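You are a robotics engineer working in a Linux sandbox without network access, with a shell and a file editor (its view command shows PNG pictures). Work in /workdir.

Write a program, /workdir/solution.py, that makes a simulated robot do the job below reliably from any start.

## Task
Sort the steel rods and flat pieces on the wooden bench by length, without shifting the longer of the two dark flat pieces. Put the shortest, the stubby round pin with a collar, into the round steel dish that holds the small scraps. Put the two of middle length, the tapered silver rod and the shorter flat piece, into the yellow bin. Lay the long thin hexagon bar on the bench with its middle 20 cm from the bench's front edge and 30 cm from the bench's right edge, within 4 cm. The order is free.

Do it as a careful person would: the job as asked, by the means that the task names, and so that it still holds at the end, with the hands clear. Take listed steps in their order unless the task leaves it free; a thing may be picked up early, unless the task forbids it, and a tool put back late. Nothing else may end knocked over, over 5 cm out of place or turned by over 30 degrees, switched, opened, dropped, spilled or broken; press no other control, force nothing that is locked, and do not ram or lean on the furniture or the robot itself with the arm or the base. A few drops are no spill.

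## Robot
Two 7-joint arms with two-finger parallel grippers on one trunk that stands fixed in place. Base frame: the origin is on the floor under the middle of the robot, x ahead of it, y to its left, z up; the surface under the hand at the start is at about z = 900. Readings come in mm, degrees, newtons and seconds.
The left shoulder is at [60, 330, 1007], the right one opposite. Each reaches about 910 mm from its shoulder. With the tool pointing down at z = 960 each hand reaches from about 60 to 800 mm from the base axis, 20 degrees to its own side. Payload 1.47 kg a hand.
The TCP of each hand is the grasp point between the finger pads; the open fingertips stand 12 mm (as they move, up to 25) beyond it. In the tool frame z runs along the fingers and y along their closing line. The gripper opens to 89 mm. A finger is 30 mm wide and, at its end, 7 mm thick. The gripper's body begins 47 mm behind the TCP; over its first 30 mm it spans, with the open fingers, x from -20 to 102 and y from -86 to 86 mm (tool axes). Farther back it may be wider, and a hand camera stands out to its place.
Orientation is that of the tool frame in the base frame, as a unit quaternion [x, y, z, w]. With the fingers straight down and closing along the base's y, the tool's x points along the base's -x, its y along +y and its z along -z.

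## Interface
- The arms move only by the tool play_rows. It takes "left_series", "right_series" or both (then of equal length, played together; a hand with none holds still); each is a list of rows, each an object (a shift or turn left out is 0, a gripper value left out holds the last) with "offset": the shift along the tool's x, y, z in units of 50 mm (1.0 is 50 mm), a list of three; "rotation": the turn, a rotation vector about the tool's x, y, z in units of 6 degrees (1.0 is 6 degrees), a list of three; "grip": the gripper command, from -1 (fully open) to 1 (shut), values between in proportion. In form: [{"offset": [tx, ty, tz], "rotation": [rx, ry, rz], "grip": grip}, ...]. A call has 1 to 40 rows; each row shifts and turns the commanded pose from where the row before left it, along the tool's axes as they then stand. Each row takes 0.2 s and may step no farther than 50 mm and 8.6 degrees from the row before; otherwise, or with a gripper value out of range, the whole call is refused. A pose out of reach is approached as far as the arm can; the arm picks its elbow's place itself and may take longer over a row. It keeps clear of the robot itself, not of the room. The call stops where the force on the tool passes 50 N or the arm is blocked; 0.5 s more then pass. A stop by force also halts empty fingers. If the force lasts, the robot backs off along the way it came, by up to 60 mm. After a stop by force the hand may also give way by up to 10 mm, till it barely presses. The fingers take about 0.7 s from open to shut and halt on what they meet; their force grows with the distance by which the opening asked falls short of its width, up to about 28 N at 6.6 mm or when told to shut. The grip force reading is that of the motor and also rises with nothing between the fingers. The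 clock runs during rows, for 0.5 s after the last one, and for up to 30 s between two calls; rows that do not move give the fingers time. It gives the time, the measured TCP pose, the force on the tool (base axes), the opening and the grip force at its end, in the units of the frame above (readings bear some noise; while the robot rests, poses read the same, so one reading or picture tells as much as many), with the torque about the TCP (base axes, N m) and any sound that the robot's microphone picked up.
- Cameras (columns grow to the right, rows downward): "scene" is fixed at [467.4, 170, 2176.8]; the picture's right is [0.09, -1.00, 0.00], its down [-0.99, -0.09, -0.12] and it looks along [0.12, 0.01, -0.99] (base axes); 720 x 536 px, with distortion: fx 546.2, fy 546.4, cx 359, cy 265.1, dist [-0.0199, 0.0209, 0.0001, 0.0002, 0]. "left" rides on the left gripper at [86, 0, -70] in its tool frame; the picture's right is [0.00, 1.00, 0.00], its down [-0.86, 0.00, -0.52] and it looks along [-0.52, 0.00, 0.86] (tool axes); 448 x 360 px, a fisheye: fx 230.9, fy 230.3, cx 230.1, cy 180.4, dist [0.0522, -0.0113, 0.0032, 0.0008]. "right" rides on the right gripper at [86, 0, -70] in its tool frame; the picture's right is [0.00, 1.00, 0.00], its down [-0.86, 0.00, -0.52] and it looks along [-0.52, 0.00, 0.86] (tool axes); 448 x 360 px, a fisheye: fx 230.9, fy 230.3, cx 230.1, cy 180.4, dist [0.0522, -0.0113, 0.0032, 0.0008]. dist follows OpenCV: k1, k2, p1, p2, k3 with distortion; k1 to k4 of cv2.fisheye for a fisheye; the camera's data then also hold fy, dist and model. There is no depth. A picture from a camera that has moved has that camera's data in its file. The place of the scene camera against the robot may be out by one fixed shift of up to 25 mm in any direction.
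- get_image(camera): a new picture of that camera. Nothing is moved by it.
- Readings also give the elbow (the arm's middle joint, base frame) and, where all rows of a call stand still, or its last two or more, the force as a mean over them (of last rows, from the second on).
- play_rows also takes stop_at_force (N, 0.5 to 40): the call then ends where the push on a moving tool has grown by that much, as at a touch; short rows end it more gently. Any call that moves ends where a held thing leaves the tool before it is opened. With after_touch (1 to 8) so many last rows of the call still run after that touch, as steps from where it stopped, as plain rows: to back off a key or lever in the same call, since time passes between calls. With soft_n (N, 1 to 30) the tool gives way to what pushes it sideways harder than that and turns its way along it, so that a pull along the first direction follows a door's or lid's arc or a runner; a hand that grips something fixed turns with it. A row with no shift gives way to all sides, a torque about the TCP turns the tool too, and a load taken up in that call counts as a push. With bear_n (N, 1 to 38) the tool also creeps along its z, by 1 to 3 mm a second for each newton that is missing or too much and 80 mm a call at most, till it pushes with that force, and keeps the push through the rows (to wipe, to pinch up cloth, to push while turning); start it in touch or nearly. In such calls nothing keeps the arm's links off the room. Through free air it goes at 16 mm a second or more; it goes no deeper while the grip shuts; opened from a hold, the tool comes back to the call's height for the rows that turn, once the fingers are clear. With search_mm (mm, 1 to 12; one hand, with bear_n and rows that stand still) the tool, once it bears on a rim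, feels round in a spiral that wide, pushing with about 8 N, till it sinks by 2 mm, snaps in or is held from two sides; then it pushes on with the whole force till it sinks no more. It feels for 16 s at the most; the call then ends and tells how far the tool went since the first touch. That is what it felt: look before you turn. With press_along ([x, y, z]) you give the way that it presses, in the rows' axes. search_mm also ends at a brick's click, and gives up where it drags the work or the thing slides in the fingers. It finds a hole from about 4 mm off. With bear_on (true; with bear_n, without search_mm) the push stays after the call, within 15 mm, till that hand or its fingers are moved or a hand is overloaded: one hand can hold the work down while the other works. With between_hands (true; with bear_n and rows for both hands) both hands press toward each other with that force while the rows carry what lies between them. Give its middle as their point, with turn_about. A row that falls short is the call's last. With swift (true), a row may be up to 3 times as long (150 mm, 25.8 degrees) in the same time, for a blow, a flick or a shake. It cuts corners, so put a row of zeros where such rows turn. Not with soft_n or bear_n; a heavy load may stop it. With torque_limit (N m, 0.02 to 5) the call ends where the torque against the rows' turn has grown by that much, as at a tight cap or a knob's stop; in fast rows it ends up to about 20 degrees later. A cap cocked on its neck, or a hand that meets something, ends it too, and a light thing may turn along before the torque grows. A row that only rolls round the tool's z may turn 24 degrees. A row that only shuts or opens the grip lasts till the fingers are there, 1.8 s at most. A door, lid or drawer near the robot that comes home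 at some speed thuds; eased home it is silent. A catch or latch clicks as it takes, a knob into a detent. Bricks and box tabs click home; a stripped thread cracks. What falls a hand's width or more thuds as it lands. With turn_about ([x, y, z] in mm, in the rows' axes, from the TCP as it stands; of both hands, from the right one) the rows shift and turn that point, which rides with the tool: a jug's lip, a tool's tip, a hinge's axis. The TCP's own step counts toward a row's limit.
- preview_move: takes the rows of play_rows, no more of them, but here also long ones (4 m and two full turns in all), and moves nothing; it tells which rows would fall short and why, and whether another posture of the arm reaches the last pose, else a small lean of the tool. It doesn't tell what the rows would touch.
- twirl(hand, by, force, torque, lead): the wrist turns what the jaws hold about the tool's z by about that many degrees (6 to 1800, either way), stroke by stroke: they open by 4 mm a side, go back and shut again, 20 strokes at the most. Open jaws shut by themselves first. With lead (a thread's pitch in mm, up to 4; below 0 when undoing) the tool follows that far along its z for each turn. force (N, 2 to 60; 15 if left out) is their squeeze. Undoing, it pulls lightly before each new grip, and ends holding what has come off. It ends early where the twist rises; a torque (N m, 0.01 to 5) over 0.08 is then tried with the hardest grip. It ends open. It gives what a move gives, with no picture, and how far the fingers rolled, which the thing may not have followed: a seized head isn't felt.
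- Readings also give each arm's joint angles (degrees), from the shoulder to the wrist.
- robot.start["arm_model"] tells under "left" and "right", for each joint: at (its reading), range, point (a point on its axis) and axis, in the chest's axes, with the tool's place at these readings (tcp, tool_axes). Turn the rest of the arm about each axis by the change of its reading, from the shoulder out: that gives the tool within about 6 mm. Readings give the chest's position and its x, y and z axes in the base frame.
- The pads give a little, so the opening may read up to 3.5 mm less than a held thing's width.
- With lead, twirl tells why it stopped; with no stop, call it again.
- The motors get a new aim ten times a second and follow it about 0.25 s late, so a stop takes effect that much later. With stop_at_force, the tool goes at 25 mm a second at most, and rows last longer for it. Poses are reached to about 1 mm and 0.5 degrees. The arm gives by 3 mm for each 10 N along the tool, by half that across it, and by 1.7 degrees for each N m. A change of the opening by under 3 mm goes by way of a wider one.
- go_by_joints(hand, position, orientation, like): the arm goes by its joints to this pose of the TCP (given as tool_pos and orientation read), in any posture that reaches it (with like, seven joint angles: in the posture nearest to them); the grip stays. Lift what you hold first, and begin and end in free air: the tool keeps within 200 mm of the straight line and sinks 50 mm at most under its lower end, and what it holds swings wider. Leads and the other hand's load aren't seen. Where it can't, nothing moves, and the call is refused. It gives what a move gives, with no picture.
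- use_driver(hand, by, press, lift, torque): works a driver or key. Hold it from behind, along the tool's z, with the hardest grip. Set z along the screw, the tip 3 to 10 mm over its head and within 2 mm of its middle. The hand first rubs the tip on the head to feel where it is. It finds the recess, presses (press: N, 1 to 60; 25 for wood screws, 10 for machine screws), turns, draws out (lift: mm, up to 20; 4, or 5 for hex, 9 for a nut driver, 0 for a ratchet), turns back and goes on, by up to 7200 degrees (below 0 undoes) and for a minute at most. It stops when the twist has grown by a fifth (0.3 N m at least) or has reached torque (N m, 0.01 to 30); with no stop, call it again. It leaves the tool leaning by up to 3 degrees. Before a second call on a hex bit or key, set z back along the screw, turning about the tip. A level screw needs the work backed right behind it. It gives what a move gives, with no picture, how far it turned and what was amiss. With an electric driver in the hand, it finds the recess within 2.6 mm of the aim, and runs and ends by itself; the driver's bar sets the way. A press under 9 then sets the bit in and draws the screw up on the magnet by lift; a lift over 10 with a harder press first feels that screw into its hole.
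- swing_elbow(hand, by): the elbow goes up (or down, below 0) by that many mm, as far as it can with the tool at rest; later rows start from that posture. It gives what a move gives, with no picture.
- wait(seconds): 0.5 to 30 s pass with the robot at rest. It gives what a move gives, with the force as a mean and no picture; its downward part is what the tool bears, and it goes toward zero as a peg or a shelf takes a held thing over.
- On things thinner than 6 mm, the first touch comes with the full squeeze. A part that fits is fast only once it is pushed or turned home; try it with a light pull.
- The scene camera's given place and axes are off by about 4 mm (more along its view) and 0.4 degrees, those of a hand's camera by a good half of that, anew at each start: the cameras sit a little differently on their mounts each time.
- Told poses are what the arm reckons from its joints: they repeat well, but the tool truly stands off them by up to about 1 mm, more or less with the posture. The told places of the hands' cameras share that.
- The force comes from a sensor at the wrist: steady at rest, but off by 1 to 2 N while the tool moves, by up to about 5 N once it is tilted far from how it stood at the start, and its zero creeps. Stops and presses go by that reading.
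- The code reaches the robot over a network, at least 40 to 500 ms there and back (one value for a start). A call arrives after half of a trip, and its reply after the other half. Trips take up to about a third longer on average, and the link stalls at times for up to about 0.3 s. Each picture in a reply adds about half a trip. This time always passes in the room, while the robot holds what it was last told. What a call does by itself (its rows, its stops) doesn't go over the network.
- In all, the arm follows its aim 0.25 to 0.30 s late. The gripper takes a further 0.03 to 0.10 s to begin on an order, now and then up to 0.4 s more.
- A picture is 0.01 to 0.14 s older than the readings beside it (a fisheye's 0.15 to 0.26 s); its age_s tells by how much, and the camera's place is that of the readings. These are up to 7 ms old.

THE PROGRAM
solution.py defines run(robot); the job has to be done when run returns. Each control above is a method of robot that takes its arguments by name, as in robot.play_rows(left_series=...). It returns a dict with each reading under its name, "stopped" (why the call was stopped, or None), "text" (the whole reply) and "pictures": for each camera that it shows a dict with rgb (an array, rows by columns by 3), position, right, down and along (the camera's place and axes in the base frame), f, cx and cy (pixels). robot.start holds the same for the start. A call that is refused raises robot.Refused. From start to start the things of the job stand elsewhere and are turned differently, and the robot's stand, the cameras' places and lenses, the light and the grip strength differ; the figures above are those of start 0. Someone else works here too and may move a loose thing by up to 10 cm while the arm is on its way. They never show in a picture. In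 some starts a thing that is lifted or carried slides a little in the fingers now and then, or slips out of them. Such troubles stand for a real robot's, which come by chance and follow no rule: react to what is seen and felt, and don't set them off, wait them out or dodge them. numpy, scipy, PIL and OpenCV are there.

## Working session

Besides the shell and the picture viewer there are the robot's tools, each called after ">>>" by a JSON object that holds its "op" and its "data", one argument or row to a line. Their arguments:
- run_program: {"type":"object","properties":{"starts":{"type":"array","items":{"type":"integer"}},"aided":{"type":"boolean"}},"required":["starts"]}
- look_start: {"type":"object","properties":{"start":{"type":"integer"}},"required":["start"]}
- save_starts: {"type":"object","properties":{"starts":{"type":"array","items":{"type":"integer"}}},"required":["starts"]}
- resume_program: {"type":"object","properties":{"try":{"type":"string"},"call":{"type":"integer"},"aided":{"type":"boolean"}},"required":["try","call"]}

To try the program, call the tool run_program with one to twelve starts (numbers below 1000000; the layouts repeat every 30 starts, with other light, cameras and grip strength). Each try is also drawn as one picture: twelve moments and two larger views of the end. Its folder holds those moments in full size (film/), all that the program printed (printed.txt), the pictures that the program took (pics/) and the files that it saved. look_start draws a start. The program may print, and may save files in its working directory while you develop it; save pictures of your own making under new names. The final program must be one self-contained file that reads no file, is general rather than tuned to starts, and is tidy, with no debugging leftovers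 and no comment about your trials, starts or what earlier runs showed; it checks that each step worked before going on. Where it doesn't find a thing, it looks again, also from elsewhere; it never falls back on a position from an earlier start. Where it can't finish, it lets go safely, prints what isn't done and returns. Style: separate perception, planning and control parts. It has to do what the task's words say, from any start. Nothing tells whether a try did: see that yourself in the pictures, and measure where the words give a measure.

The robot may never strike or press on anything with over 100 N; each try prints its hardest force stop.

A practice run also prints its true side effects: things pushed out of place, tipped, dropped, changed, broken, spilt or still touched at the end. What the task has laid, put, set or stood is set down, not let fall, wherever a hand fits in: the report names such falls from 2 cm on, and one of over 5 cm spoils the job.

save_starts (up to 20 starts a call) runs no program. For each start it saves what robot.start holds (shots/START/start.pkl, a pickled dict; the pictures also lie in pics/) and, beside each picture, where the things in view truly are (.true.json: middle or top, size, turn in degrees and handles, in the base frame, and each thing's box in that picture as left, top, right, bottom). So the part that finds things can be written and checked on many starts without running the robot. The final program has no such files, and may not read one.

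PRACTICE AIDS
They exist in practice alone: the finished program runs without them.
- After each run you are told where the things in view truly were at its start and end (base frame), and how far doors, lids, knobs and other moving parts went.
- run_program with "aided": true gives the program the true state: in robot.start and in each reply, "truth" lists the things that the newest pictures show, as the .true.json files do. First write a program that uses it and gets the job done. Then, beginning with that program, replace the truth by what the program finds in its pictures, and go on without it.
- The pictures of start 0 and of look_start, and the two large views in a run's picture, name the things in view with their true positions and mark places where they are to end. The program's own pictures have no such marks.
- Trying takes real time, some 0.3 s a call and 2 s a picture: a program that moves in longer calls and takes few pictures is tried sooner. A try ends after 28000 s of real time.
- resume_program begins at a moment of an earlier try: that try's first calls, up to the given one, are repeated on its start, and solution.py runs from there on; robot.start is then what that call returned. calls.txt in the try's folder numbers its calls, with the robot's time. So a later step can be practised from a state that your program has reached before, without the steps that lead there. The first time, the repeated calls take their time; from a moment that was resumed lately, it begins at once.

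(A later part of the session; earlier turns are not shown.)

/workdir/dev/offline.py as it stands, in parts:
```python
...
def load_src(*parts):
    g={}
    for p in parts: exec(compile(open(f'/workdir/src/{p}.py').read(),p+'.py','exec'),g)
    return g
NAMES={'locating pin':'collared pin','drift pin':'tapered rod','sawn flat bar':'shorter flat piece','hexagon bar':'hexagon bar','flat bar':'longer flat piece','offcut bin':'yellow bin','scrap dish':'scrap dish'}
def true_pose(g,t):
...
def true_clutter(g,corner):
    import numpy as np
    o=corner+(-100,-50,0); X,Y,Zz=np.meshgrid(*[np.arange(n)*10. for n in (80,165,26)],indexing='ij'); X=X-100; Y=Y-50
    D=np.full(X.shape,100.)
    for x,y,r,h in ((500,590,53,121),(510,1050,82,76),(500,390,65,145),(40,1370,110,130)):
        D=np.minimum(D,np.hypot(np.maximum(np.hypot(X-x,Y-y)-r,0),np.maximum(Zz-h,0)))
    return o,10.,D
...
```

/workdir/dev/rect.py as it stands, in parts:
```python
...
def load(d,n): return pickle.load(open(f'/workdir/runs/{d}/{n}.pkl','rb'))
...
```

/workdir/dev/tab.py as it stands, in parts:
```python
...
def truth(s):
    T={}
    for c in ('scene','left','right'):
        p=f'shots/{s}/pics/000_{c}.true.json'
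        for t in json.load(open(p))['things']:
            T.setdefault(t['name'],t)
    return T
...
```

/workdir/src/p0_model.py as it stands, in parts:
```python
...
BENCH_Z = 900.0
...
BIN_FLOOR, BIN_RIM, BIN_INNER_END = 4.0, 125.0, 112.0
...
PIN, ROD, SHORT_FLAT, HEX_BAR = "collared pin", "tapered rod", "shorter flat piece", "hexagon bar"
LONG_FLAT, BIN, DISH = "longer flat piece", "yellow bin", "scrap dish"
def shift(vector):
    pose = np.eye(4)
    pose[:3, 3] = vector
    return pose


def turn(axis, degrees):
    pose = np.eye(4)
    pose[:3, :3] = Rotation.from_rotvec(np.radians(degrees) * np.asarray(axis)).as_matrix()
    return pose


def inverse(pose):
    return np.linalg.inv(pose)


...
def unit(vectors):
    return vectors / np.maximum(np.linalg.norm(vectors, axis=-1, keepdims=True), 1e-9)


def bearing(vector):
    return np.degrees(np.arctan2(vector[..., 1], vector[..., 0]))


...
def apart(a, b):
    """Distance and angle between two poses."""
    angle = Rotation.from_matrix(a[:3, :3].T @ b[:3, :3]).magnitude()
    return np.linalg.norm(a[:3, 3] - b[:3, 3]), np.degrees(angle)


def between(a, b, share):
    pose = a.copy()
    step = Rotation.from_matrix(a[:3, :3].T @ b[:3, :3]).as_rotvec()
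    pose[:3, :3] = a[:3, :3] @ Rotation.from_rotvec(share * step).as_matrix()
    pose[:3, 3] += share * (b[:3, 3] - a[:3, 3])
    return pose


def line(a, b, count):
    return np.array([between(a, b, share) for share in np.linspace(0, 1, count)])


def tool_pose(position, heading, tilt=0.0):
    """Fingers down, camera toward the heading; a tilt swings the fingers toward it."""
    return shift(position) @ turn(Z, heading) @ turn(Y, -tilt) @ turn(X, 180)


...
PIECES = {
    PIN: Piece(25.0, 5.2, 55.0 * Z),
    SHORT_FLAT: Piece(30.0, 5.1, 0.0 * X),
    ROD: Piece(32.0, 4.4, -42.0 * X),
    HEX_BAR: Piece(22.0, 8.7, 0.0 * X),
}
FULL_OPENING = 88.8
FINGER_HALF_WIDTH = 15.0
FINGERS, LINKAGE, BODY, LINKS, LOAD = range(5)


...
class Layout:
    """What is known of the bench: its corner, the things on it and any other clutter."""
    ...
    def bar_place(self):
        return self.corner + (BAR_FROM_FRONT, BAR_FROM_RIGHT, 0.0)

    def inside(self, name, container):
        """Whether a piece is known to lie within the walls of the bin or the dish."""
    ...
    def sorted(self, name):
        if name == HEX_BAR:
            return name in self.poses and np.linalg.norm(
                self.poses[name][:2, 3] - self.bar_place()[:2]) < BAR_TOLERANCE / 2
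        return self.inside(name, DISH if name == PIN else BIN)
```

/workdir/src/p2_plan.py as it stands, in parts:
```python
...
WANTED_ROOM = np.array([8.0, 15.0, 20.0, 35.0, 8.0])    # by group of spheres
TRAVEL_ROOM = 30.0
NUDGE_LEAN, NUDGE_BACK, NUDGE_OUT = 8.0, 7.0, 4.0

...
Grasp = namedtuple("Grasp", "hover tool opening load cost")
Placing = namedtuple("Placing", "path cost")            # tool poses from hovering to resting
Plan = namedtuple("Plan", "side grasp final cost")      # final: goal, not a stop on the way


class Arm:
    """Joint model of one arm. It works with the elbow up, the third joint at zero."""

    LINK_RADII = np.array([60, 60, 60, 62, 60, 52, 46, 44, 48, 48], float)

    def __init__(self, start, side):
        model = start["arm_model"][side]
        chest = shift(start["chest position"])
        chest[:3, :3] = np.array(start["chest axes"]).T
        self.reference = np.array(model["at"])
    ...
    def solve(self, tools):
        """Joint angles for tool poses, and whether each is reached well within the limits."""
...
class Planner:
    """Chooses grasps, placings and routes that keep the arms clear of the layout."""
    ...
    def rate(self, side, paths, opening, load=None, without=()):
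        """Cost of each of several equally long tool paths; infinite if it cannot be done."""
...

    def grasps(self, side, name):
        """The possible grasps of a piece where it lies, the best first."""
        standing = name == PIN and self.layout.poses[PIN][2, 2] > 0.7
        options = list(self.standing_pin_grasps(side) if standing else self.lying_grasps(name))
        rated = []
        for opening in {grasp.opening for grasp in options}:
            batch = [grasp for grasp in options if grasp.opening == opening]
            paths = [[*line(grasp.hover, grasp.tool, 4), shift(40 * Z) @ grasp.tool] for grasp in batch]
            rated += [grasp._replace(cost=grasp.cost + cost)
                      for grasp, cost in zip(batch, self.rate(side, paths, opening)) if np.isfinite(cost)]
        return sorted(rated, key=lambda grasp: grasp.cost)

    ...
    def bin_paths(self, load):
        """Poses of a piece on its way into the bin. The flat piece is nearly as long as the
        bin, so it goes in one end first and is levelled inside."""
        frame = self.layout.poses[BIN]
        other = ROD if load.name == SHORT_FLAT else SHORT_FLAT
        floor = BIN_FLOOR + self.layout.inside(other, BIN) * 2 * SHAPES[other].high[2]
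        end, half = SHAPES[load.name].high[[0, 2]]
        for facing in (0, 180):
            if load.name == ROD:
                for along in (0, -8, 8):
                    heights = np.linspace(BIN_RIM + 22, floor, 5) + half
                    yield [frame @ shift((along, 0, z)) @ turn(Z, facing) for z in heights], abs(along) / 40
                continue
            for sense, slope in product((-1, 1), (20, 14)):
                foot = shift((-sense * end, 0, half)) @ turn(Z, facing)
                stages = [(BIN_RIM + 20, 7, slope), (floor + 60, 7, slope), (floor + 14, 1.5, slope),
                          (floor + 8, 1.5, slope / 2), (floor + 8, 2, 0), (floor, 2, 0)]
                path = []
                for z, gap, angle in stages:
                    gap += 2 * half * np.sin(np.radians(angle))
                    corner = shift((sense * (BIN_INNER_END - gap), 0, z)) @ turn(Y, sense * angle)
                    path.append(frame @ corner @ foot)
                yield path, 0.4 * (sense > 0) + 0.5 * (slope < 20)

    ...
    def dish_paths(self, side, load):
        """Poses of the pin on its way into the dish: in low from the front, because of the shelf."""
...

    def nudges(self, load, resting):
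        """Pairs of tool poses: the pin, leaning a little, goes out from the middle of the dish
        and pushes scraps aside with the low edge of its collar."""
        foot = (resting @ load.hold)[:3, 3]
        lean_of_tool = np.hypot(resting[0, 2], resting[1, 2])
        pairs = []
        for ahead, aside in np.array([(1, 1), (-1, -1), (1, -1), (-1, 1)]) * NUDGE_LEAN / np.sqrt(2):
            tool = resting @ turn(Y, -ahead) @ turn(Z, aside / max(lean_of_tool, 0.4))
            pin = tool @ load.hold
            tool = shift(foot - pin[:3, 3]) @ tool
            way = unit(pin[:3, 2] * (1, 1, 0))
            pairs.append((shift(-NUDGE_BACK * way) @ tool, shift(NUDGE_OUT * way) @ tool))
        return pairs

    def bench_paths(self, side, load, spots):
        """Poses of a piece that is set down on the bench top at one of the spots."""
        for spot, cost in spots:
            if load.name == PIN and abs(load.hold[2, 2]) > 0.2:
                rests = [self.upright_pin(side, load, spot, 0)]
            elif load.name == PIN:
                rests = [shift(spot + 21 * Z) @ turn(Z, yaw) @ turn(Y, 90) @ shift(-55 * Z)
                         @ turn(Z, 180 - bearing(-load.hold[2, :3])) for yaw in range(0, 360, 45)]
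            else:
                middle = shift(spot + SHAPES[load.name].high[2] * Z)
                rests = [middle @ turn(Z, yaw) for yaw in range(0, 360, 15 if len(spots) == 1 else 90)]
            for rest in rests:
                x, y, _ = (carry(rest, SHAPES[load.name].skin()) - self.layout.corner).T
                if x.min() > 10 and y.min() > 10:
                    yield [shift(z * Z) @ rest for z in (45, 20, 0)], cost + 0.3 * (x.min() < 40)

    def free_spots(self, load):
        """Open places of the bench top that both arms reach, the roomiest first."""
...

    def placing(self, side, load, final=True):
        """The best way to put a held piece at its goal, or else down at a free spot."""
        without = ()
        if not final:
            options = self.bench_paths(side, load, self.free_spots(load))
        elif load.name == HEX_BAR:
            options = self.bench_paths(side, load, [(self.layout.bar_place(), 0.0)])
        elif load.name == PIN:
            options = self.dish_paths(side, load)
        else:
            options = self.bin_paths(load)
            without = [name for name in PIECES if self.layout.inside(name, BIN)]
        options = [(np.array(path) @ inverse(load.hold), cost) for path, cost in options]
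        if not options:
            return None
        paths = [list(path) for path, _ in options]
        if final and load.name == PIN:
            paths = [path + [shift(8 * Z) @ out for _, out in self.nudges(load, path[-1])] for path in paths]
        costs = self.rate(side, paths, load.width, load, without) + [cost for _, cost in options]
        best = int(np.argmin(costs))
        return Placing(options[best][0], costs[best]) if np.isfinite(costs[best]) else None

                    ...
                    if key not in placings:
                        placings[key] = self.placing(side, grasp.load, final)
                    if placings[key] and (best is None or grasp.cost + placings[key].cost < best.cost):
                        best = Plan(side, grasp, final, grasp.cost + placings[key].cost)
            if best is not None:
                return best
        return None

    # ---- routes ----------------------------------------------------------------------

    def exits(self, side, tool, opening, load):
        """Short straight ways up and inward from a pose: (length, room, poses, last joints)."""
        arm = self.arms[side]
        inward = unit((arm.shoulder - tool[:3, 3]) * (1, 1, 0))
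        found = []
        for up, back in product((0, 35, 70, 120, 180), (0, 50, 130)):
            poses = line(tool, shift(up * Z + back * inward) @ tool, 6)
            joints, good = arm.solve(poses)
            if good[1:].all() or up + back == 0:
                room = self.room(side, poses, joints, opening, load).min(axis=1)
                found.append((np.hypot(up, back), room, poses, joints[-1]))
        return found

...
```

```bash
cd /workdir && cat > src/p3_control.py <<'E'
# ======================================================================================
# Control
# ======================================================================================

ROW_MM, ROW_DEGREES, ROWS_PER_CALL = 50.0, 6.0, 40
GRIP_TOLERANCE = 5.5


class Setback(Exception):
    """A step did not work out; the job has to look again and try anew."""


class Hand:
    """One arm with its gripper and camera."""

    def __init__(self, robot, side):
        self.robot, self.side = robot, side
        self.opening, self.load = FULL_OPENING, None
        self.read(robot.start)
        self.aim = self.pose

    def read(self, reply):
        self.pose = shift(reply[f"{self.side}_tool_pos"])
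        self.pose[:3, :3] = Rotation.from_quat(reply[f"{self.side}_orientation"]).as_matrix()
        self.joints = np.array(reply[f"{self.side}_joint angles"], float)
        self.width = reply[f"{self.side}_width"]
        self.force = np.array(reply.get(f"{self.side}_mean force", reply[f"{self.side}_ft_force"]), float)

    def arrived(self, reply, aim):
        """Take in the reply to a move and tell whether the hand is where it was sent."""
        self.read(reply)
        distance, angle = apart(self.pose, aim)
        there = reply["stopped"] is None and distance < 6 and angle < 3
        self.aim = aim if there else self.pose
        return there

    def holds(self):
        return self.load is not None and abs(self.width - self.load.width) < GRIP_TOLERANCE

    def picture(self):
        return View(self.robot.get_image(camera=self.side)["pictures"][self.side], self.side,
                    self.pose, self.width)

    def weigh(self):
        """The downward force on the resting tool."""
        self.read(self.robot.wait(seconds=0.5))
        return -self.force[2]

    def grip(self, opening):
        if opening != self.opening:
            self.opening = opening
            command = float(np.clip(1 - 2 * opening / FULL_OPENING, -1, 1))
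            self.read(self.robot.play_rows(**{f"{self.side}_series": [{"grip": command}]}))

    def waypoints(self, poses, pace, spin):
        """Evenly spaced poses along a path, at most pace mm and spin degrees apart."""
        path = [self.aim, *poses]
        lengths = [max(np.divide(apart(a, b), (pace, spin))) + 1e-6 for a, b in zip(path, path[1:])]
        marks = np.cumsum([0.0] + lengths)
        if marks[-1] < 0.01:
            return []
        places = np.interp(np.linspace(0, marks[-1], int(np.ceil(marks[-1])) + 1)[1:], marks, range(len(path)))
        starts = np.minimum(places.astype(int), len(path) - 2)
        return [between(path[i], path[i + 1], place - i) for i, place in zip(starts, places)]

    def play(self, waypoints, **options):
        """Go through the waypoints in one call; False if it was stopped on the way."""
        rows = []
        for before, after in zip([self.aim, *waypoints], waypoints):
            step = inverse(before) @ after
            twist = Rotation.from_matrix(step[:3, :3]).as_rotvec(degrees=True)
            rows.append({"offset": (step[:3, 3] / ROW_MM).tolist(), "rotation": (twist / ROW_DEGREES).tolist()})
        reply = self.robot.play_rows(**{f"{self.side}_series": rows}, **options)
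        there = self.arrived(reply, waypoints[-1])
        if self.load is not None and not there:
            self.weigh()
        if self.load is not None and not self.holds():
            raise Setback(f"the {self.load.name} has slipped from the fingers")
        return there

    def move(self, poses, pace=20.0, spin=4.0):
        """Follow a path that is known to be free."""
        waypoints = self.waypoints(poses, pace, spin)
        for first in range(0, len(waypoints), ROWS_PER_CALL):
            if not self.play(waypoints[first:first + ROWS_PER_CALL]):
                raise Setback(f"the {self.side} arm was stopped on its way")

    def feel(self, poses, force, pace=5.0, spin=2.0):
        """Follow a path slowly; True if it ended early at a touch."""
        waypoints = self.waypoints(poses, pace, spin)
        return not all(self.play(waypoints[first:first + ROWS_PER_CALL], stop_at_force=force)
                       for first in range(0, len(waypoints), ROWS_PER_CALL))

    def cruise(self, poses):
        """Follow a path through open air, and keep the elbow up meanwhile."""
        waypoints = self.waypoints(poses, *((44.0, 8.0) if self.load is None else (30.0, 6.0)))
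        for stretch in np.array_split(waypoints, len(waypoints) // 18 + 1) if waypoints else ():
            if not self.play(list(stretch)):
                raise Setback(f"the {self.side} arm was stopped on its way")
            if abs(self.joints[2]) > 12:
                self.arrived(self.robot.swing_elbow(hand=self.side, by=150), self.aim)

    def unfold(self, pose, joints):
        """Go by the joints to a pose high above the bench, into the given posture."""
        orientation = Rotation.from_matrix(pose[:3, :3]).as_quat().tolist()
        reply = self.robot.go_by_joints(hand=self.side, position=pose[:3, 3].tolist(),
                                        orientation=orientation, like=joints.tolist())
        if not self.arrived(reply, pose):
            raise Setback(f"the {self.side} arm did not get into its working posture")


E
cat > src/p4_job.py <<'E'
# ======================================================================================
# The job
# ======================================================================================

GOALS = {PIN: DISH, SHORT_FLAT: BIN, ROD: BIN, HEX_BAR: None}
MOST_ROUNDS = 16
TOUCH, BUMP = 2.5, 4.0      # newtons: setting a piece down, meeting something unforeseen


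class Job:
    """Looks the bench over, then moves piece after piece and checks each step."""

    def __init__(self, robot):
        self.robot = robot
        self.layout = Layout()
        self.sight = Sight(self.layout)
        self.planner = Planner({side: Arm(robot.start, side) for side in SIDES}, self.layout)
        self.hands = {side: Hand(robot, side) for side in SIDES}

    # ---- getting about and looking ---------------------------------------------------

    def travel(self, hand, goal):
        route = self.planner.route(hand.side, hand.aim, hand.joints[6], goal, hand.width, hand.load)
        if route is None:
            raise Setback(f"the {hand.side} hand has no clear way")
        for leg in route:
            hand.cruise(leg)

    def park(self, hand):
        self.travel(hand, rest_pose(hand.side))

    def take_turn(self, side):
        """Clear the way for one hand."""
        for hand in self.hands.values():
            if hand.side != side:
                self.park(hand)
        return self.hands[side]

    def unfold(self):
        for side in sorted(SIDES, key=lambda side: -SIDES[side] * self.hands[side].pose[1, 3]):
            pose = rest_pose(side)
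            self.hands[side].unfold(pose, self.planner.arms[side].solve(pose[None])[0][0])

    def pictures(self, viewpoints):
        views = []
        for side, pose in viewpoints:
            hand = self.take_turn(side)
            hand.grip(FULL_OPENING)
            self.travel(hand, pose)
            views.append(hand.picture())
        return views

    def survey(self, variant=0):
        """Look over the front and then the back of the bench; each variant from other places."""
        views = self.pictures(front_viewpoints(variant))
        if self.layout.corner is None and not self.sight.find_bench(views):
            raise Setback("the edges of the bench were not seen")
        views += self.pictures(back_viewpoints(self.layout.corner, variant))
        self.sight.survey(views)

    def look(self, hand, names):
        """Find the named things anew from where the hand is, and how its load sits."""
        view = hand.picture()
        if hand.load is not None:
            hand.load = self.sight.in_hand(view, hand.load)
        self.sight.refresh(view, names, hand.load)
        for name in names:
            if name not in self.layout.poses:
                raise Setback(f"the {name} is not where it was expected")

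    # ---- picking up ------------------------------------------------------------------

    def approach(self, hand, plan):
        """Hover over a piece until a fresh look agrees with the grasp that was planned."""
        name = plan.grasp.load.name
        for _ in range(4):
            hand.grip(plan.grasp.opening)
            self.travel(hand, plan.grasp.hover)
            self.look(hand, [name])
            plan = self.planner.plan(name, [hand.side], near=hand.aim)
            if plan is None:
                break
            if close(plan.grasp.hover, hand.aim):
                return plan
        raise Setback(f"the {name} cannot be grasped as it lies now")

    def pick(self, hand, grasp):
        name = grasp.load.name
        hand.grip(grasp.opening)
        hand.move([grasp.hover])
        empty = hand.weigh()
        if hand.feel([grasp.tool], BUMP):
            hand.move([grasp.hover])
            raise Setback(f"the fingers met something on their way round the {name}")
        hand.grip(0.0)
        if abs(hand.width - grasp.load.width) > GRIP_TOLERANCE:
            hand.grip(grasp.opening)
            hand.move([grasp.hover])
            raise Setback(f"the fingers did not shut on the {name}")
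        hand.load = grasp.load
        del self.layout.poses[name]
        hand.move([shift(LIFT * Z) @ grasp.tool], pace=8.0)
        if hand.weigh() - empty < 0.4 * PIECES[name].weight:
            raise Setback(f"the weight of the {name} is not felt")
        self.look(hand, [])

    # ---- setting down ----------------------------------------------------------------

    def bring(self, hand, final):
        """Carry the load until a fresh look agrees with the placing that was planned."""
        container = GOALS[hand.load.name] if final else None
        placing = self.planner.placing(hand.side, hand.load, final)
        for _ in range(4):
            if placing is None:
                break
            self.travel(hand, placing.path[0])
            self.look(hand, [container] if container else [])
            placing = self.planner.placing(hand.side, hand.load, final, near=hand.aim)
            if placing is not None and close(placing.path[0], hand.aim):
                return placing
        raise Setback(f"there is no way to set the {hand.load.name} down as planned")

    def touch_down(self, hand, rest):
        """Lower the load until it is borne; how far above its planned rest that happened."""
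        if not hand.feel([shift(-14 * Z) @ rest], TOUCH, pace=1.5):
            raise Setback(f"the {hand.load.name} found nothing to rest on")
        return hand.pose[2, 3] - rest[2, 3]

    def seat_pin(self, hand, rest):
        """Stand the pin on the floor of the dish. While it meets scraps instead, which it might
        topple from, ease them aside."""
        above = shift(16 * Z)
        for _ in range(2):
            if self.touch_down(hand, rest) < 4:
                return
            for start, stroke in self.planner.nudges(hand.side, hand.load, rest):
                hand.move([above @ rest, above @ start], pace=8.0, spin=3.0)
                self.touch_down(hand, start)
                raised = shift(1.0 * Z) @ hand.aim
                hand.move([raised], pace=2.0)
                hand.feel([shift(stroke) @ raised], BUMP, pace=2.0)
                hand.move([above @ raised], pace=8.0)
            hand.move([above @ rest], pace=8.0, spin=3.0)
        self.touch_down(hand, rest)

    def release(self, hand, opening):
        """Open the fingers, at first only a little, and note where the piece is left."""
        load, hand.load = hand.load, None
        self.layout.poses[load.name] = hand.pose @ load.hold
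        hand.grip(hand.width + 4)
        hand.grip(opening)

    def set_down(self, hand, placing, final):
        name, (*way_in, rest) = hand.load.name, placing.path
        hand.move(way_in[:1])
        if hand.feel(way_in[1:], BUMP):
            nearest = int(np.argmin([apart(pose, hand.pose)[0] for pose in way_in]))
            hand.move([shift(8 * Z) @ hand.aim, *way_in[:max(nearest, 1)][::-1]], pace=10.0)
            return False
        if name == PIN and final:
            self.seat_pin(hand, rest)
        else:
            self.touch_down(hand, rest)
        self.release(hand, placing.opening)
        hand.move(placing.way_out, pace=12.0)
        self.look(hand, [name])
        return True

    def move_piece(self, plan):
        hand = self.take_turn(plan.side)
        plan = self.approach(hand, plan)
        self.pick(hand, plan.grasp)
        for _ in range(3):
            if self.set_down(hand, self.bring(hand, plan.final), plan.final):
                return
        raise Setback(f"something is in the way of the {hand.load.name}")

    def let_go(self, hand):
        """Empty a hand: set its load down at a free spot, or else right where it is."""
        if hand.holds():
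            try:
                self.set_down(hand, self.bring(hand, False), False)
            except Setback as setback:
                print(f"{setback}.")
        if hand.holds():
            hand.feel([shift((BENCH_Z - hand.pose[2, 3]) * Z) @ hand.aim], TOUCH, pace=3.0)
            self.release(hand, hand.width + 14)
        hand.load = None

    # ---- the whole -------------------------------------------------------------------

    def left_to_do(self):
        return [name for name in GOALS if not self.layout.sorted(name)]

    def next_plan(self):
        """The first piece that is easily taken to its goal, or else the least awkward move.
        The flat piece goes into the bin before the rod if it can."""
        plans = []
        for name in self.left_to_do():
            if name in self.layout.poses and GOALS[name] in (None, *self.layout.poses):
                plan = self.planner.plan(name)
                if plan is not None:
                    early = name == ROD and not self.layout.sorted(SHORT_FLAT)
                    plans.append((plan.cost + 20 * early + 40 * (not plan.final), plan))
                    if plans[-1][0] < 6:
                        break
        return min(plans, key=lambda entry: entry[0])[1] if plans else None

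    def work(self):
        surveys, plan = 0, None
        for _ in range(MOST_ROUNDS):
            try:
                if plan is None:
                    for hand in self.hands.values():
                        self.let_go(hand)
                    surveys += 1
                    self.survey(surveys - 1)
                    if not self.left_to_do():
                        return
                else:
                    self.move_piece(plan)
                plan = self.next_plan()
            except Setback as setback:
                print(f"Trying again: {setback}.")
                plan = None

    def finish(self):
        for hand in self.hands.values():
            try:
                self.let_go(hand)
                self.park(hand)
            except (Setback, self.robot.Refused) as trouble:
                print(f"The {hand.side} hand stays where it is: {trouble}.")
        for name in self.left_to_do():
            print(f"Not done: the {name} was not seen at its goal.")
        if not self.left_to_do():
            print("All four pieces are at their goals.")


def run(robot):
    job = Job(robot)
    try:
        job.unfold()
        job.work()
    except (Setback, robot.Refused) as trouble:
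        print(f"Giving up: {trouble}.")
    job.finish()
E
python - <<'E'
p='/workdir/src/p2_plan.py'; s=open(p).read()
s=s.replace('''TRAVEL_ROOM = 30.0
''','''TRAVEL_ROOM, LIFT = 30.0, 40.0
SIDES = {"left": 1, "right": -1}
''')
s=s.replace('''Placing = namedtuple("Placing", "path cost")            # tool poses from hovering to resting
''','''Placing = namedtuple("Placing", "path opening way_out cost")    # path: from hovering to resting
''')
s=s.replace('''class Arm:
''','''def close(a, b):
    distance, angle = apart(a, b)
    return distance < 14 and angle < 7


def rest_pose(side):
    return tool_pose((270, 560 * SIDES[side], 1220), 40 * SIDES[side], 10)


def viewpoint(side, x, y, height, tilt):
    """Tool pose that holds the camera over a place, turned halfway from ahead to outward."""
    tool = tool_pose((x, y, BENCH_Z + height), bearing(np.array([x, y - 330 * SIDES[side]])) / 2, tilt)
    return side, tool @ shift(-CAMERA_MOUNT)


def front_viewpoints(variant):
    """Over the front of the bench, wherever that may stand."""
    x, y = 390 + (0, 35, -25)[variant % 3], (0, -50, 50)[variant % 3]
    stops = (("left", 140), ("left", 460), ("right", -160), ("right", -470))
    return [viewpoint(side, x, across + y, 400, 25) for side, across in stops]


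def back_viewpoints(corner, variant):
    x, y = corner[0] + 395 + (0, -40, -20)[variant % 3], (0, 50, -50)[variant % 3]
    stops = (("right", -420), ("right", -140), ("left", 450), ("left", 160))
    return [viewpoint(side, x, across + y, 320, 40) for side, across in stops]


class Arm:
''')
s=s.replace('''    def grasps(self, side, name):
        """The possible grasps of a piece where it lies, the best first."""
''','''    def grasps(self, side, name, near=None):
        """The possible grasps of a piece where it lies, the best first; those that start near
        a given pose are favoured."""
''')
s=s.replace("shift(40 * Z) @ grasp.tool] for grasp in batch]\n            rated += [grasp._replace(cost=grasp.cost + cost)\n                      for grasp, cost in zip(batch, self.rate(side, paths, opening)) if np.isfinite(cost)]",
"shift(LIFT * Z) @ grasp.tool] for grasp in batch]\n            rated += [grasp._replace(cost=grasp.cost + cost + detour(grasp.hover, near))\n                      for grasp, cost in zip(batch, self.rate(side, paths, opening)) if np.isfinite(cost)]")
s=s.replace('''def rest_pose(side):''','''def detour(pose, near):
    return 0.0 if near is None or close(pose, near) else 0.8


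def rest_pose(side):''')
s=s.replace('''                    heights = np.linspace(BIN_RIM + 22, floor, 5) + half
''','''                    heights = np.r_[np.linspace(BIN_RIM + 22, floor + 22, 4), floor] + half
''')
a=s.index("    def nudges("); b=s.index("    def bench_paths(")
s=s[:a]+'''    def nudges(self, side, load, resting):
        """Tool poses and strokes, as far as they can be done: the pin, leaning a little, goes out
        from the middle of the dish and pushes scraps aside with the low edge of its collar."""
        foot = (resting @ load.hold)[:3, 3]
        lean_of_tool = np.hypot(resting[0, 2], resting[1, 2])
        nudges = []
        for ahead, aside in np.array([(1, 1), (-1, -1), (1, -1), (-1, 1)]) * NUDGE_LEAN / np.sqrt(2):
            tool = resting @ turn(Y, -ahead) @ turn(Z, aside / max(lean_of_tool, 0.4))
            pin = tool @ load.hold
            way = unit(pin[:3, 2] * (1, 1, 0))
            start = shift(foot - pin[:3, 3] - NUDGE_BACK * way + 3 * Z) @ tool
            nudges.append((start, (NUDGE_BACK + NUDGE_OUT) * way))
        paths = [[shift(16 * Z) @ start, shift(stroke) @ start] for start, stroke in nudges]
        costs = self.rate(side, paths, load.width, load)
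        return [nudge for nudge, cost in zip(nudges, costs) if np.isfinite(cost)]

'''+s[b:]
s=s.replace("for z in (45, 20, 0)], cost","for z in (45, 10, 0)], cost")
a=s.index("    def placing("); b=s.index("    # ---- routes")
s=s[:a]+'''    def placing(self, side, load, final=True, near=None):
        """The best way to put a held piece at its goal, or else down at a free spot."""
        without, opening = (), 58.0 if load.name == PIN else load.width + 20
        if not final:
            options = self.bench_paths(side, load, self.free_spots(load))
        elif load.name == HEX_BAR:
            options = self.bench_paths(side, load, [(self.layout.bar_place(), 0.0)])
        elif load.name == PIN:
            options = self.dish_paths(side, load)
        else:
            options, opening = self.bin_paths(load), load.width + 8
            without = [name for name in PIECES if self.layout.inside(name, BIN)]
        options = [(np.array(path) @ inverse(load.hold), cost) for path, cost in options]
        if not options:
            return None
        costs = self.rate(side, [path for path, _ in options], load.width, load, without)
        costs += [cost + detour(path[0], near) for path, cost in options]
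        if not np.isfinite(costs.min()):
            return None
        path, cost = options[int(np.argmin(costs))][0], costs.min()
        if final and load.name == PIN:
            return Placing(path, opening, path[::-1], cost + 0.4 * (4 - len(self.nudges(side, load, path[-1]))))
        if load.name == PIN:
            return Placing(path, opening, [path[-1] @ shift(-80 * Z)], cost)
        return Placing(path, opening, [shift(max(path[0, 2, 3] - path[-1, 2, 3] - 10, 65) * Z) @ path[-1]], cost)

    def plan(self, name, sides=tuple(SIDES), near=None):
        """The best hand and grasp to take a piece to its goal, or else to a free spot."""
        grasps = {side: self.grasps(side, name, near) for side in sides}
        for final in (True, False):
            best = None
            for side in sides:
                placings = {}
                for grasp in grasps[side]:
                    if best is not None and (grasp.cost >= best.cost or not final):
                        break
                    key = grasp.load.hold.round(2).tobytes()
                    if key not in placings:
                        placings[key] = self.placing(side, grasp.load, final)
                    if placings[key] and (best is None or grasp.cost + placings[key].cost < best.cost):
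                        best = Plan(side, grasp, final, grasp.cost + placings[key].cost)
            if best is not None:
                return best
        return None

'''+s[b:]
s=s.replace('''            poses = line(tool, shift(up * Z + back * inward) @ tool, 6)
''','''            poses = line(tool, shift(up * Z + back * inward) @ tool, 6)
            if back and load is not None and poses[-1, 0, 3] < self.layout.corner[0] + 40:
                continue        # a load stays over the bench
''')
s=s.rstrip('\n')+'\n\n\n'
open(p,'w').write(s)
p='/workdir/src/p0_model.py'; s=open(p).read()
s=s.replace("FINGER_HALF_WIDTH = 15.0\n","FINGER_HALF_WIDTH = 15.0\nCAMERA_MOUNT = np.array([86.0, 0.0, -70.0])\n")
s=s.rstrip('\n')+'\n\n\n'
open(p,'w').write(s)
E
cat > dev/shim.py <<'E'
"""Development harness: loads the parts, logs calls and pictures, may replace perception by truth."""
import sys,pickle,time,traceback; sys.path.insert(0,'/workdir/dev')
import numpy as np
from offline import load_src,NAMES,true_pose,true_clutter
np.set_printoptions(suppress=True,precision=1,linewidth=170)

class Spy:
    def __init__(s,robot): s.r=robot; s.start=robot.start; s.Refused=robot.Refused; s.truth={}; s.n=0; s.last=robot.start
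    def __getattr__(s,name):
        f=getattr(s.r,name)
        def call(**k):
            s.n+=1; r=f(**k); moved=[]
            for t in r.get('truth') or []:
                o=s.truth.get(t['name'])
                if o and 'centre' in t and np.linalg.norm(np.subtract(o['centre'],t['centre']))>3: moved.append(f"{t['name']}->{t['centre']} {t['yaw']} {t['tilt']}")
                s.truth[t['name']]=t
            if name=='get_image':
                r['pictures'][k['camera']]['truth']={t['name']:t for t in r.get('truth') or []}; r['pictures'][k['camera']]['call']=s.n
                print(f"  #{s.n} picture {k['camera']}",*moved)
            else:
                s.last=r; h=k.get('hand') or ('left' if 'left_series' in k else 'right' if 'right_series' in k else s.h); s.h=h
                rows=k.get(h+'_series',[]); extra={a:b for a,b in k.items() if a in('stop_at_force','by')}
                print(f"  #{s.n} t{r['t']} {name[:5]} {h[0]} n{len(rows)} {extra or ''} p{r[h+'_tool_pos']} w{r[h+'_width']} F{r[h+'_ft_force']} q{np.round(r[h+'_joint angles']).astype(int)}",(r['stopped'] or '')[:110],*moved,*[v for a,v in r.items() if 'sound' in a or 'hear' in a])
            return r
        return call

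def make(fake):
    g=load_src('p0_model',*([] if fake else ['p1_perception']),'p2_plan','p3_control','p4_job'); log=[]
    if fake:
        class View:
            def __init__(s,pic,side,tool,width): s.args=(pic,side,tool,width)
        class Sight:
            def __init__(s,layout): s.layout=layout
            def find_bench(s,views):
                T={}
                for v in views: T.update(v.args[0]['truth'])
                t=T['fitting bench top']['top']; s.layout.corner=np.array([t[0]-325,t[1]-630,900.]); s.layout.clutter=true_clutter(g,s.layout.corner); return True
            def survey(s,views):
                s.layout.poses.clear()
                for v in views:
                    for n,t in v.args[0]['truth'].items():
                        if n in NAMES: s.layout.poses[NAMES[n]]=true_pose(g,t)
            def refresh(s,view,names,load):
                seen={NAMES[n]:true_pose(g,t) for n,t in view.args[0]['truth'].items() if n in NAMES}
                if load: seen.pop(load.name,None)
                for n in names: s.layout.poses.pop(n,None)
                s.layout.poses.update(seen)
            def in_hand(s,view,load):
                for n,t in view.args[0]['truth'].items():
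                    if NAMES.get(n)==load.name:
                        h=np.linalg.inv(view.args[2])@true_pose(g,t); d=h[:3,3]-load.hold[:3,3]; print('    in hand off',d,'tilt',t['tilt'])
                        if np.linalg.norm(d)>3: return load._replace(hold=g['shift'](d*(1,0,1))@load.hold)
                return load
        g['View'],g['Sight']=View,Sight
    else:
        V=g['View']; init=V.__init__
        def keep(s,*a): init(s,*a); s.args=a
        V.__init__=keep
    S=g['Sight']
    def wrap(name):
        f=getattr(S,name)
        def call(s,views,*a):
            vs=views if isinstance(views,list) else [views]; t=time.process_time()
            entry={'what':name,'views':[v.args for v in vs],'args':[tuple(x) if isinstance(x,tuple) else x for x in a],'before':dict(s.layout.poses),'corner':s.layout.corner}
            r=f(s,views,*a); entry['after']=dict(s.layout.poses); entry['result']=tuple(r) if isinstance(r,tuple) else r; log.append(entry)
            if not fake: report(g,s.layout,entry,time.process_time()-t)
            return r
        setattr(S,name,call)
    for n in ('find_bench','survey','refresh','in_hand'): wrap(n)
    J=g['Job']; mp=J.move_piece
    def move_piece(s,plan):
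        print('PLAN',plan.grasp.load.name,plan.side,'final' if plan.final else 'RELAY',round(plan.cost,2),'tilt',round(np.degrees(np.arccos(min(1,-plan.grasp.tool[2,2]))))); return mp(s,plan)
    J.move_piece=move_piece
    def run(robot):
        try: g['run'](Spy(robot))
        except Exception: traceback.print_exc(file=sys.stdout)
        pickle.dump(log,open('log.pkl','wb'))
    return run

def report(g,layout,entry,seconds):
    T={}
    for v in entry['views']: T.update(v[0].get('truth',{}))
    T={NAMES[n]:true_pose(g,t) for n,t in T.items() if n in NAMES}
    def say(n,p):
        return f"{n} {p[:3,3]} {g['bearing'](p[:3,0]):.0f}"+(f" err{p[:3,3]-T[n][:3,3]}" if n in T else '')
    if entry['what']=='find_bench': print('    corner',layout.corner,f'{seconds:.1f}s')
    elif entry['what']=='in_hand': print('    hold',entry['result'][1][:3,3],'was',entry['args'][0][1][:3,3],say(entry['result'][0],entry['views'][0][2]@entry['result'][1]),f'{seconds:.1f}s')
    else: print('   ',entry['what'],f'{seconds:.1f}s',' | '.join(say(n,p) for n,p in layout.poses.items() if entry['before'].get(n) is not p),'GONE',[n for n in entry['before'] if n not in layout.poses])
E
cat > solution.py <<'E'
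import sys; sys.path.insert(0,'/workdir/dev')
from shim import make
run=make(True)
E
cat > dev/vptest.py <<'E'
import sys; sys.path.insert(0,'/workdir/dev')
from offline import *; import numpy as np
np.set_printoptions(suppress=True,precision=0,linewidth=170)
g=load_src('p0_model','p2_plan'); globals().update(g)
d=start(2); arms={h:Arm(d,h) for h in ('left','right')}
for h in arms: print(arms[h].solve(rest_pose(h)[None]))
for v in range(3):
  for h,p in front_viewpoints(v)+back_viewpoints([400,0],v)+back_viewpoints([150,0],v): print(v,h,p[:3,3],*arms[h].solve(p[None]))
E
python dev/vptest.py
```

```text
(array([[-49., -33.,   0., 107.,   2.,  96.,  -9.]]), array([ True]))
(array([[-49., -33.,   0., 107.,   2.,  96.,  -9.]]), array([ True]))
0 left [ 343.  151. 1200.] [[ 40. -42.   0. 122. -11.  77.  27.]] [ True]
0 left [ 342.  452. 1200.] [[-30. -47.   0. 125.   9.  79. -21.]] [ True]
0 right [ 343. -170. 1200.] [[ 37. -44.   0. 123. -11.  78.  25.]] [ True]
0 right [ 342. -462. 1200.] [[-32. -46.   0. 124.   9.  79. -22.]] [ True]
0 right [ 774. -419. 1111.] [[-8. 21.  0. 84.  5. 36. -7.]] [ True]
0 right [ 774. -142. 1111.] [[16. 25.  0. 77. -9. 38. 15.]] [ True]
0 left [ 774.  448. 1111.] [[-10.  22.   0.  83.   6.  36. -10.]] [ True]
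0 left [ 774.  162. 1111.] [[14. 24.  0. 79. -9. 38. 13.]] [ True]
0 right [ 524. -418. 1111.] [[-12. -28.   0. 137.   9.  32. -13.]] [ True]
0 right [ 524. -143. 1111.] [[ 24. -22.   0. 132. -18.  33.  26.]] [ True]
0 left [ 524.  448. 1111.] [[-16. -27.   0. 136.  12.  32. -17.]] [ True]
0 left [ 524.  163. 1111.] [[ 22. -24.   0. 133. -16.  32.  24.]] [ True]
1 left [ 378.  102. 1200.] [[ 42. -31.   0. 116. -12.  73.  28.]] [ True]
1 left [ 377.  406. 1200.] [[-17. -45.   0. 124.   5.  76. -12.]] [ True]
1 right [ 377. -217. 1200.] [[ 24. -42.   0. 123.  -7.  76.  17.]] [ True]
1 right [ 378. -510. 1200.] [[-35. -37.   0. 119.  10.  74. -24.]] [ True]
1 right [ 734. -369. 1111.] [[-4. 11.  0. 97.  3. 32. -4.]] [ True]
1 right [ 734.  -93. 1111.] [[ 21.  20.   0.  84. -13.  37.  20.]] [ True]
1 left [ 734.  498. 1111.] [[-15.  15.   0.  91.  10.  34. -15.]] [ True]
1 left [ 734.  212. 1111.] [[11. 13.  0. 94. -7. 33. 11.]] [ True]
1 right [ 484. -369. 1111.] [[ -6. -39.   0. 144.   4.  35.  -6.]] [ True]
1 right [ 485.  -95. 1111.] [[ 33. -25.   0. 133. -22.  35.  34.]] [ True]
1 left [ 484.  497. 1111.] [[-24. -31.   0. 139.  17.  35. -26.]] [ True]
1 left [ 484.  212. 1111.] [[ 18. -35.   0. 142. -12.  35.  19.]] [ True]
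2 left [ 317.  199. 1200.] [[ 35. -50.   0. 126. -10.  82.  24.]] [ True]
2 left [ 318.  499. 1200.] [[-42. -46.   0. 124.  12.  80. -29.]] [ True]
2 right [ 318. -123. 1200.] [[ 48. -42.   0. 122. -13.  79.  32.]] [ True]
2 right [ 317. -414. 1200.] [[-25. -54.   0. 128.   7.  83. -17.]] [ True]
2 right [ 754. -468. 1111.] [[-12.  18.   0.  87.   8.  35. -12.]] [ True]
2 right [ 754. -192. 1111.] [[12. 18.  0. 87. -8. 35. 12.]] [ True]
2 left [ 754.  399. 1111.] [[-6. 16.  0. 91.  4. 34. -6.]] [ True]
2 left [ 754.  113. 1111.] [[ 19.  23.   0.  81. -11.  38.  17.]] [ True]
2 right [ 504. -467. 1111.] [[-19. -30.   0. 138.  14.  33. -21.]] [ True]
2 right [ 504. -193. 1111.] [[ 19. -30.   0. 138. -14.  33.  21.]] [ True]
2 left [ 504.  399. 1111.] [[-10. -33.   0. 141.   7.  33. -11.]] [ True]
2 left [ 505.  114. 1111.] [[ 29. -23.   0. 132. -20.  34.  31.]] [ True]
```

>>> {"op": "run_program", "data": {
  "starts": [0],
  "aided": true
}}

```text
start 0: the program ran to its end; ended at 345 s after 180 calls; force stops 0; side effects: none; picture: runs/006_start0/film.png
truly, at the start (base frame, mm): locating pin middle [565.0, 280.0, 955.0], turned 102.0 degrees; scrap dish middle [866.0, 313.0, 921.0], turned -173.0 degrees; drift pin middle [320.0, 375.0, 914.0], turned 87.0 degrees; offcut bin middle [561.0, 608.0, 962.0], turned 148.0 degrees; sawn flat bar middle [553.0, 109.0, 912.0], turned -90.0 degrees; hexagon bar middle [501.0, -133.0, 910.0], turned -158.0 degrees; fitting bench top top [625.0, 80.0, 900.0], turned -90.0 degrees; flat bar middle [520.0, 140.0, 904.0], turned -180.0 degrees
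truly, at the end (base frame, mm): locating pin middle [865.0, 312.0, 969.0], turned 81.0 degrees; scrap dish middle [866.0, 313.0, 921.0], turned -173.0 degrees; drift pin middle [561.0, 608.0, 928.0], turned 58.0 degrees; offcut bin middle [561.0, 608.0, 962.0], turned 148.0 degrees; sawn flat bar middle [562.0, 608.0, 909.0], turned 58.0 degrees; hexagon bar middle [499.0, -252.0, 910.0], turned 60.0 degrees; fitting bench top top [625.0, 80.0, 900.0], turned -90.0 degrees; flat bar middle [520.0, 140.0, 904.0], turned 180.0 degrees; vice jaw middle [305.0, 820.0, 970.0], slid to -0.0 (shut 0.0, open 80.0); vice screw bar middle [230.0, 820.0, 946.0], turned to -0.0 degrees (shut 0.0, open 200.0)
truly, parts that move: vice jaw slides from 0 (shut) to 80 (open) mm: -0 at the start, -0 to -0 on the way, -0 at the end; vice screw bar turns from 0 (shut) to 200 (open) degrees: -0 at the start, -0 to -0 on the way, -0 at the end
2.8 swing r n0 {'by': 150} p[318.2, -120.1, 1198.2] w88.7 F[-0.2, -0.7, 0.1] q[ 27 -43  12 122  -2  77  22] 
  #163 picture right
  #164 t316.6 play_ r n7  p[316.2, -411.2, 1200.6] w88.7 F[-0.1, -0.7, 0.2] q[ 14 -58 -14 127 -16  85   8] 
  #165 t317.8 swing r n0 {'by': 150} p[316.4, -410.8, 1200.8] w88.7 F[-0.4, -0.7, 0.2] q[  7 -57 -11 127 -12  84   4] 
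  #166 picture right
  #167 t321.3 play_ r n9  p[653.9, -466.3, 1112.9] w88.7 F[-0.1, -1.0, -0.2] q[ 18  -2 -32 112   7  30 -13] 
  #168 t322.4 swing r n0 {'by': 150} p[653.8, -465.8, 1113.5] w88.7 F[0.0, -1.0, 0.2] q[ 18  -2 -32 112   7  30 -13] 
  #169 picture right
  #170 t325.3 play_ r n7  p[654.1, -190.4, 1111.4] w88.7 F[0.2, -1.2, 0.1] q[ 29  -1 -15 112 -13  30  17] 
  #171 t326.4 swing r n0 {'by': 150} p[654.0, -190.1, 1111.5] w88.7 F[-0.1, -0.8, 0.2] q[ 29  -1 -15 112 -12  30  17] 
  #172 picture right
  #173 t330.5 play_ r n14  p[268.7, -556.0, 1221.9] w88.7 F[0.1, -0.5, -0.2] q[  3 -41 -25 106 -21 101  17] 
  #174 t331.9 swing r n0 {'by': 150} p[269.2, -555.8, 1222.3] w88.7 F[0.0, -0.6, 0.1] q[-19 -36 -16 107 -11  97   6] 
  #175 t335.1 play_ l n11  p[654.0, 400.3, 1111.4] w88.7 F[0.1, 0.5, -0.1] q[-18  -4  11 115   6  29  -8]  steel offcut->[840.0, 333.0, 918.0] -103.0 0 steel offcut->[844.0, 287.0, 918.0] 37.0 0 steel offcut->[887.0, 339.0, 918.0] -173.0 0 steel offcut->[896.0, 292.0, 918.0] -33.0 0
  #176 picture left steel offcut->[840.0, 333.0, 918.0] -103.0 0 steel offcut->[844.0, 287.0, 918.0] 37.0 0 steel offcut->[887.0, 339.0, 918.0] -173.0 0 steel offcut->[896.0, 292.0, 918.0] -33.0 0
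  #177 t338.9 play_ l n7  p[654.8, 115.8, 1111.8] w88.7 F[-0.1, 0.4, -0.5] q[ -2   4  25 106 -19  32  25]  steel offcut->[844.0, 287.0, 918.0] 37.0 0 steel offcut->[840.0, 333.0, 918.0] -103.0 0 steel offcut->[896.0, 292.0, 918.0] -33.0 0 steel offcut->[887.0, 339.0, 918.0] -173.0 0
  #178 t339.9 swing l n0 {'by': 150} p[654.7, 116.0, 1112.0] w88.7 F[0.3, 0.3, -0.4] q[ -2   4  25 106 -19  32  25]  steel offcut->[844.0, 287.0, 918.0] 37.0 0 steel offcut->[840.0, 333.0, 918.0] -103.0 0 steel offcut->[896.0, 292.0, 918.0] -33.0 0 steel offcut->[887.0, 339.0, 918.0] -173.0 0
  #179 picture left steel offcut->[844.0, 287.0, 918.0] 37.0 0 steel offcut->[840.0, 333.0, 918.0] -103.0 0 steel offcut->[896.0, 292.0, 918.0] -33.0 0 steel offcut->[887.0, 339.0, 918.0] -173.0 0
  #180 t345.3 play_ l n16  p[269.2, 560.6, 1218.5] w88.7 F[-0.1, 0.4, -0.2] q[-33 -34  -9 107  -4  96  -2] 
All four pieces are at their goals.
```

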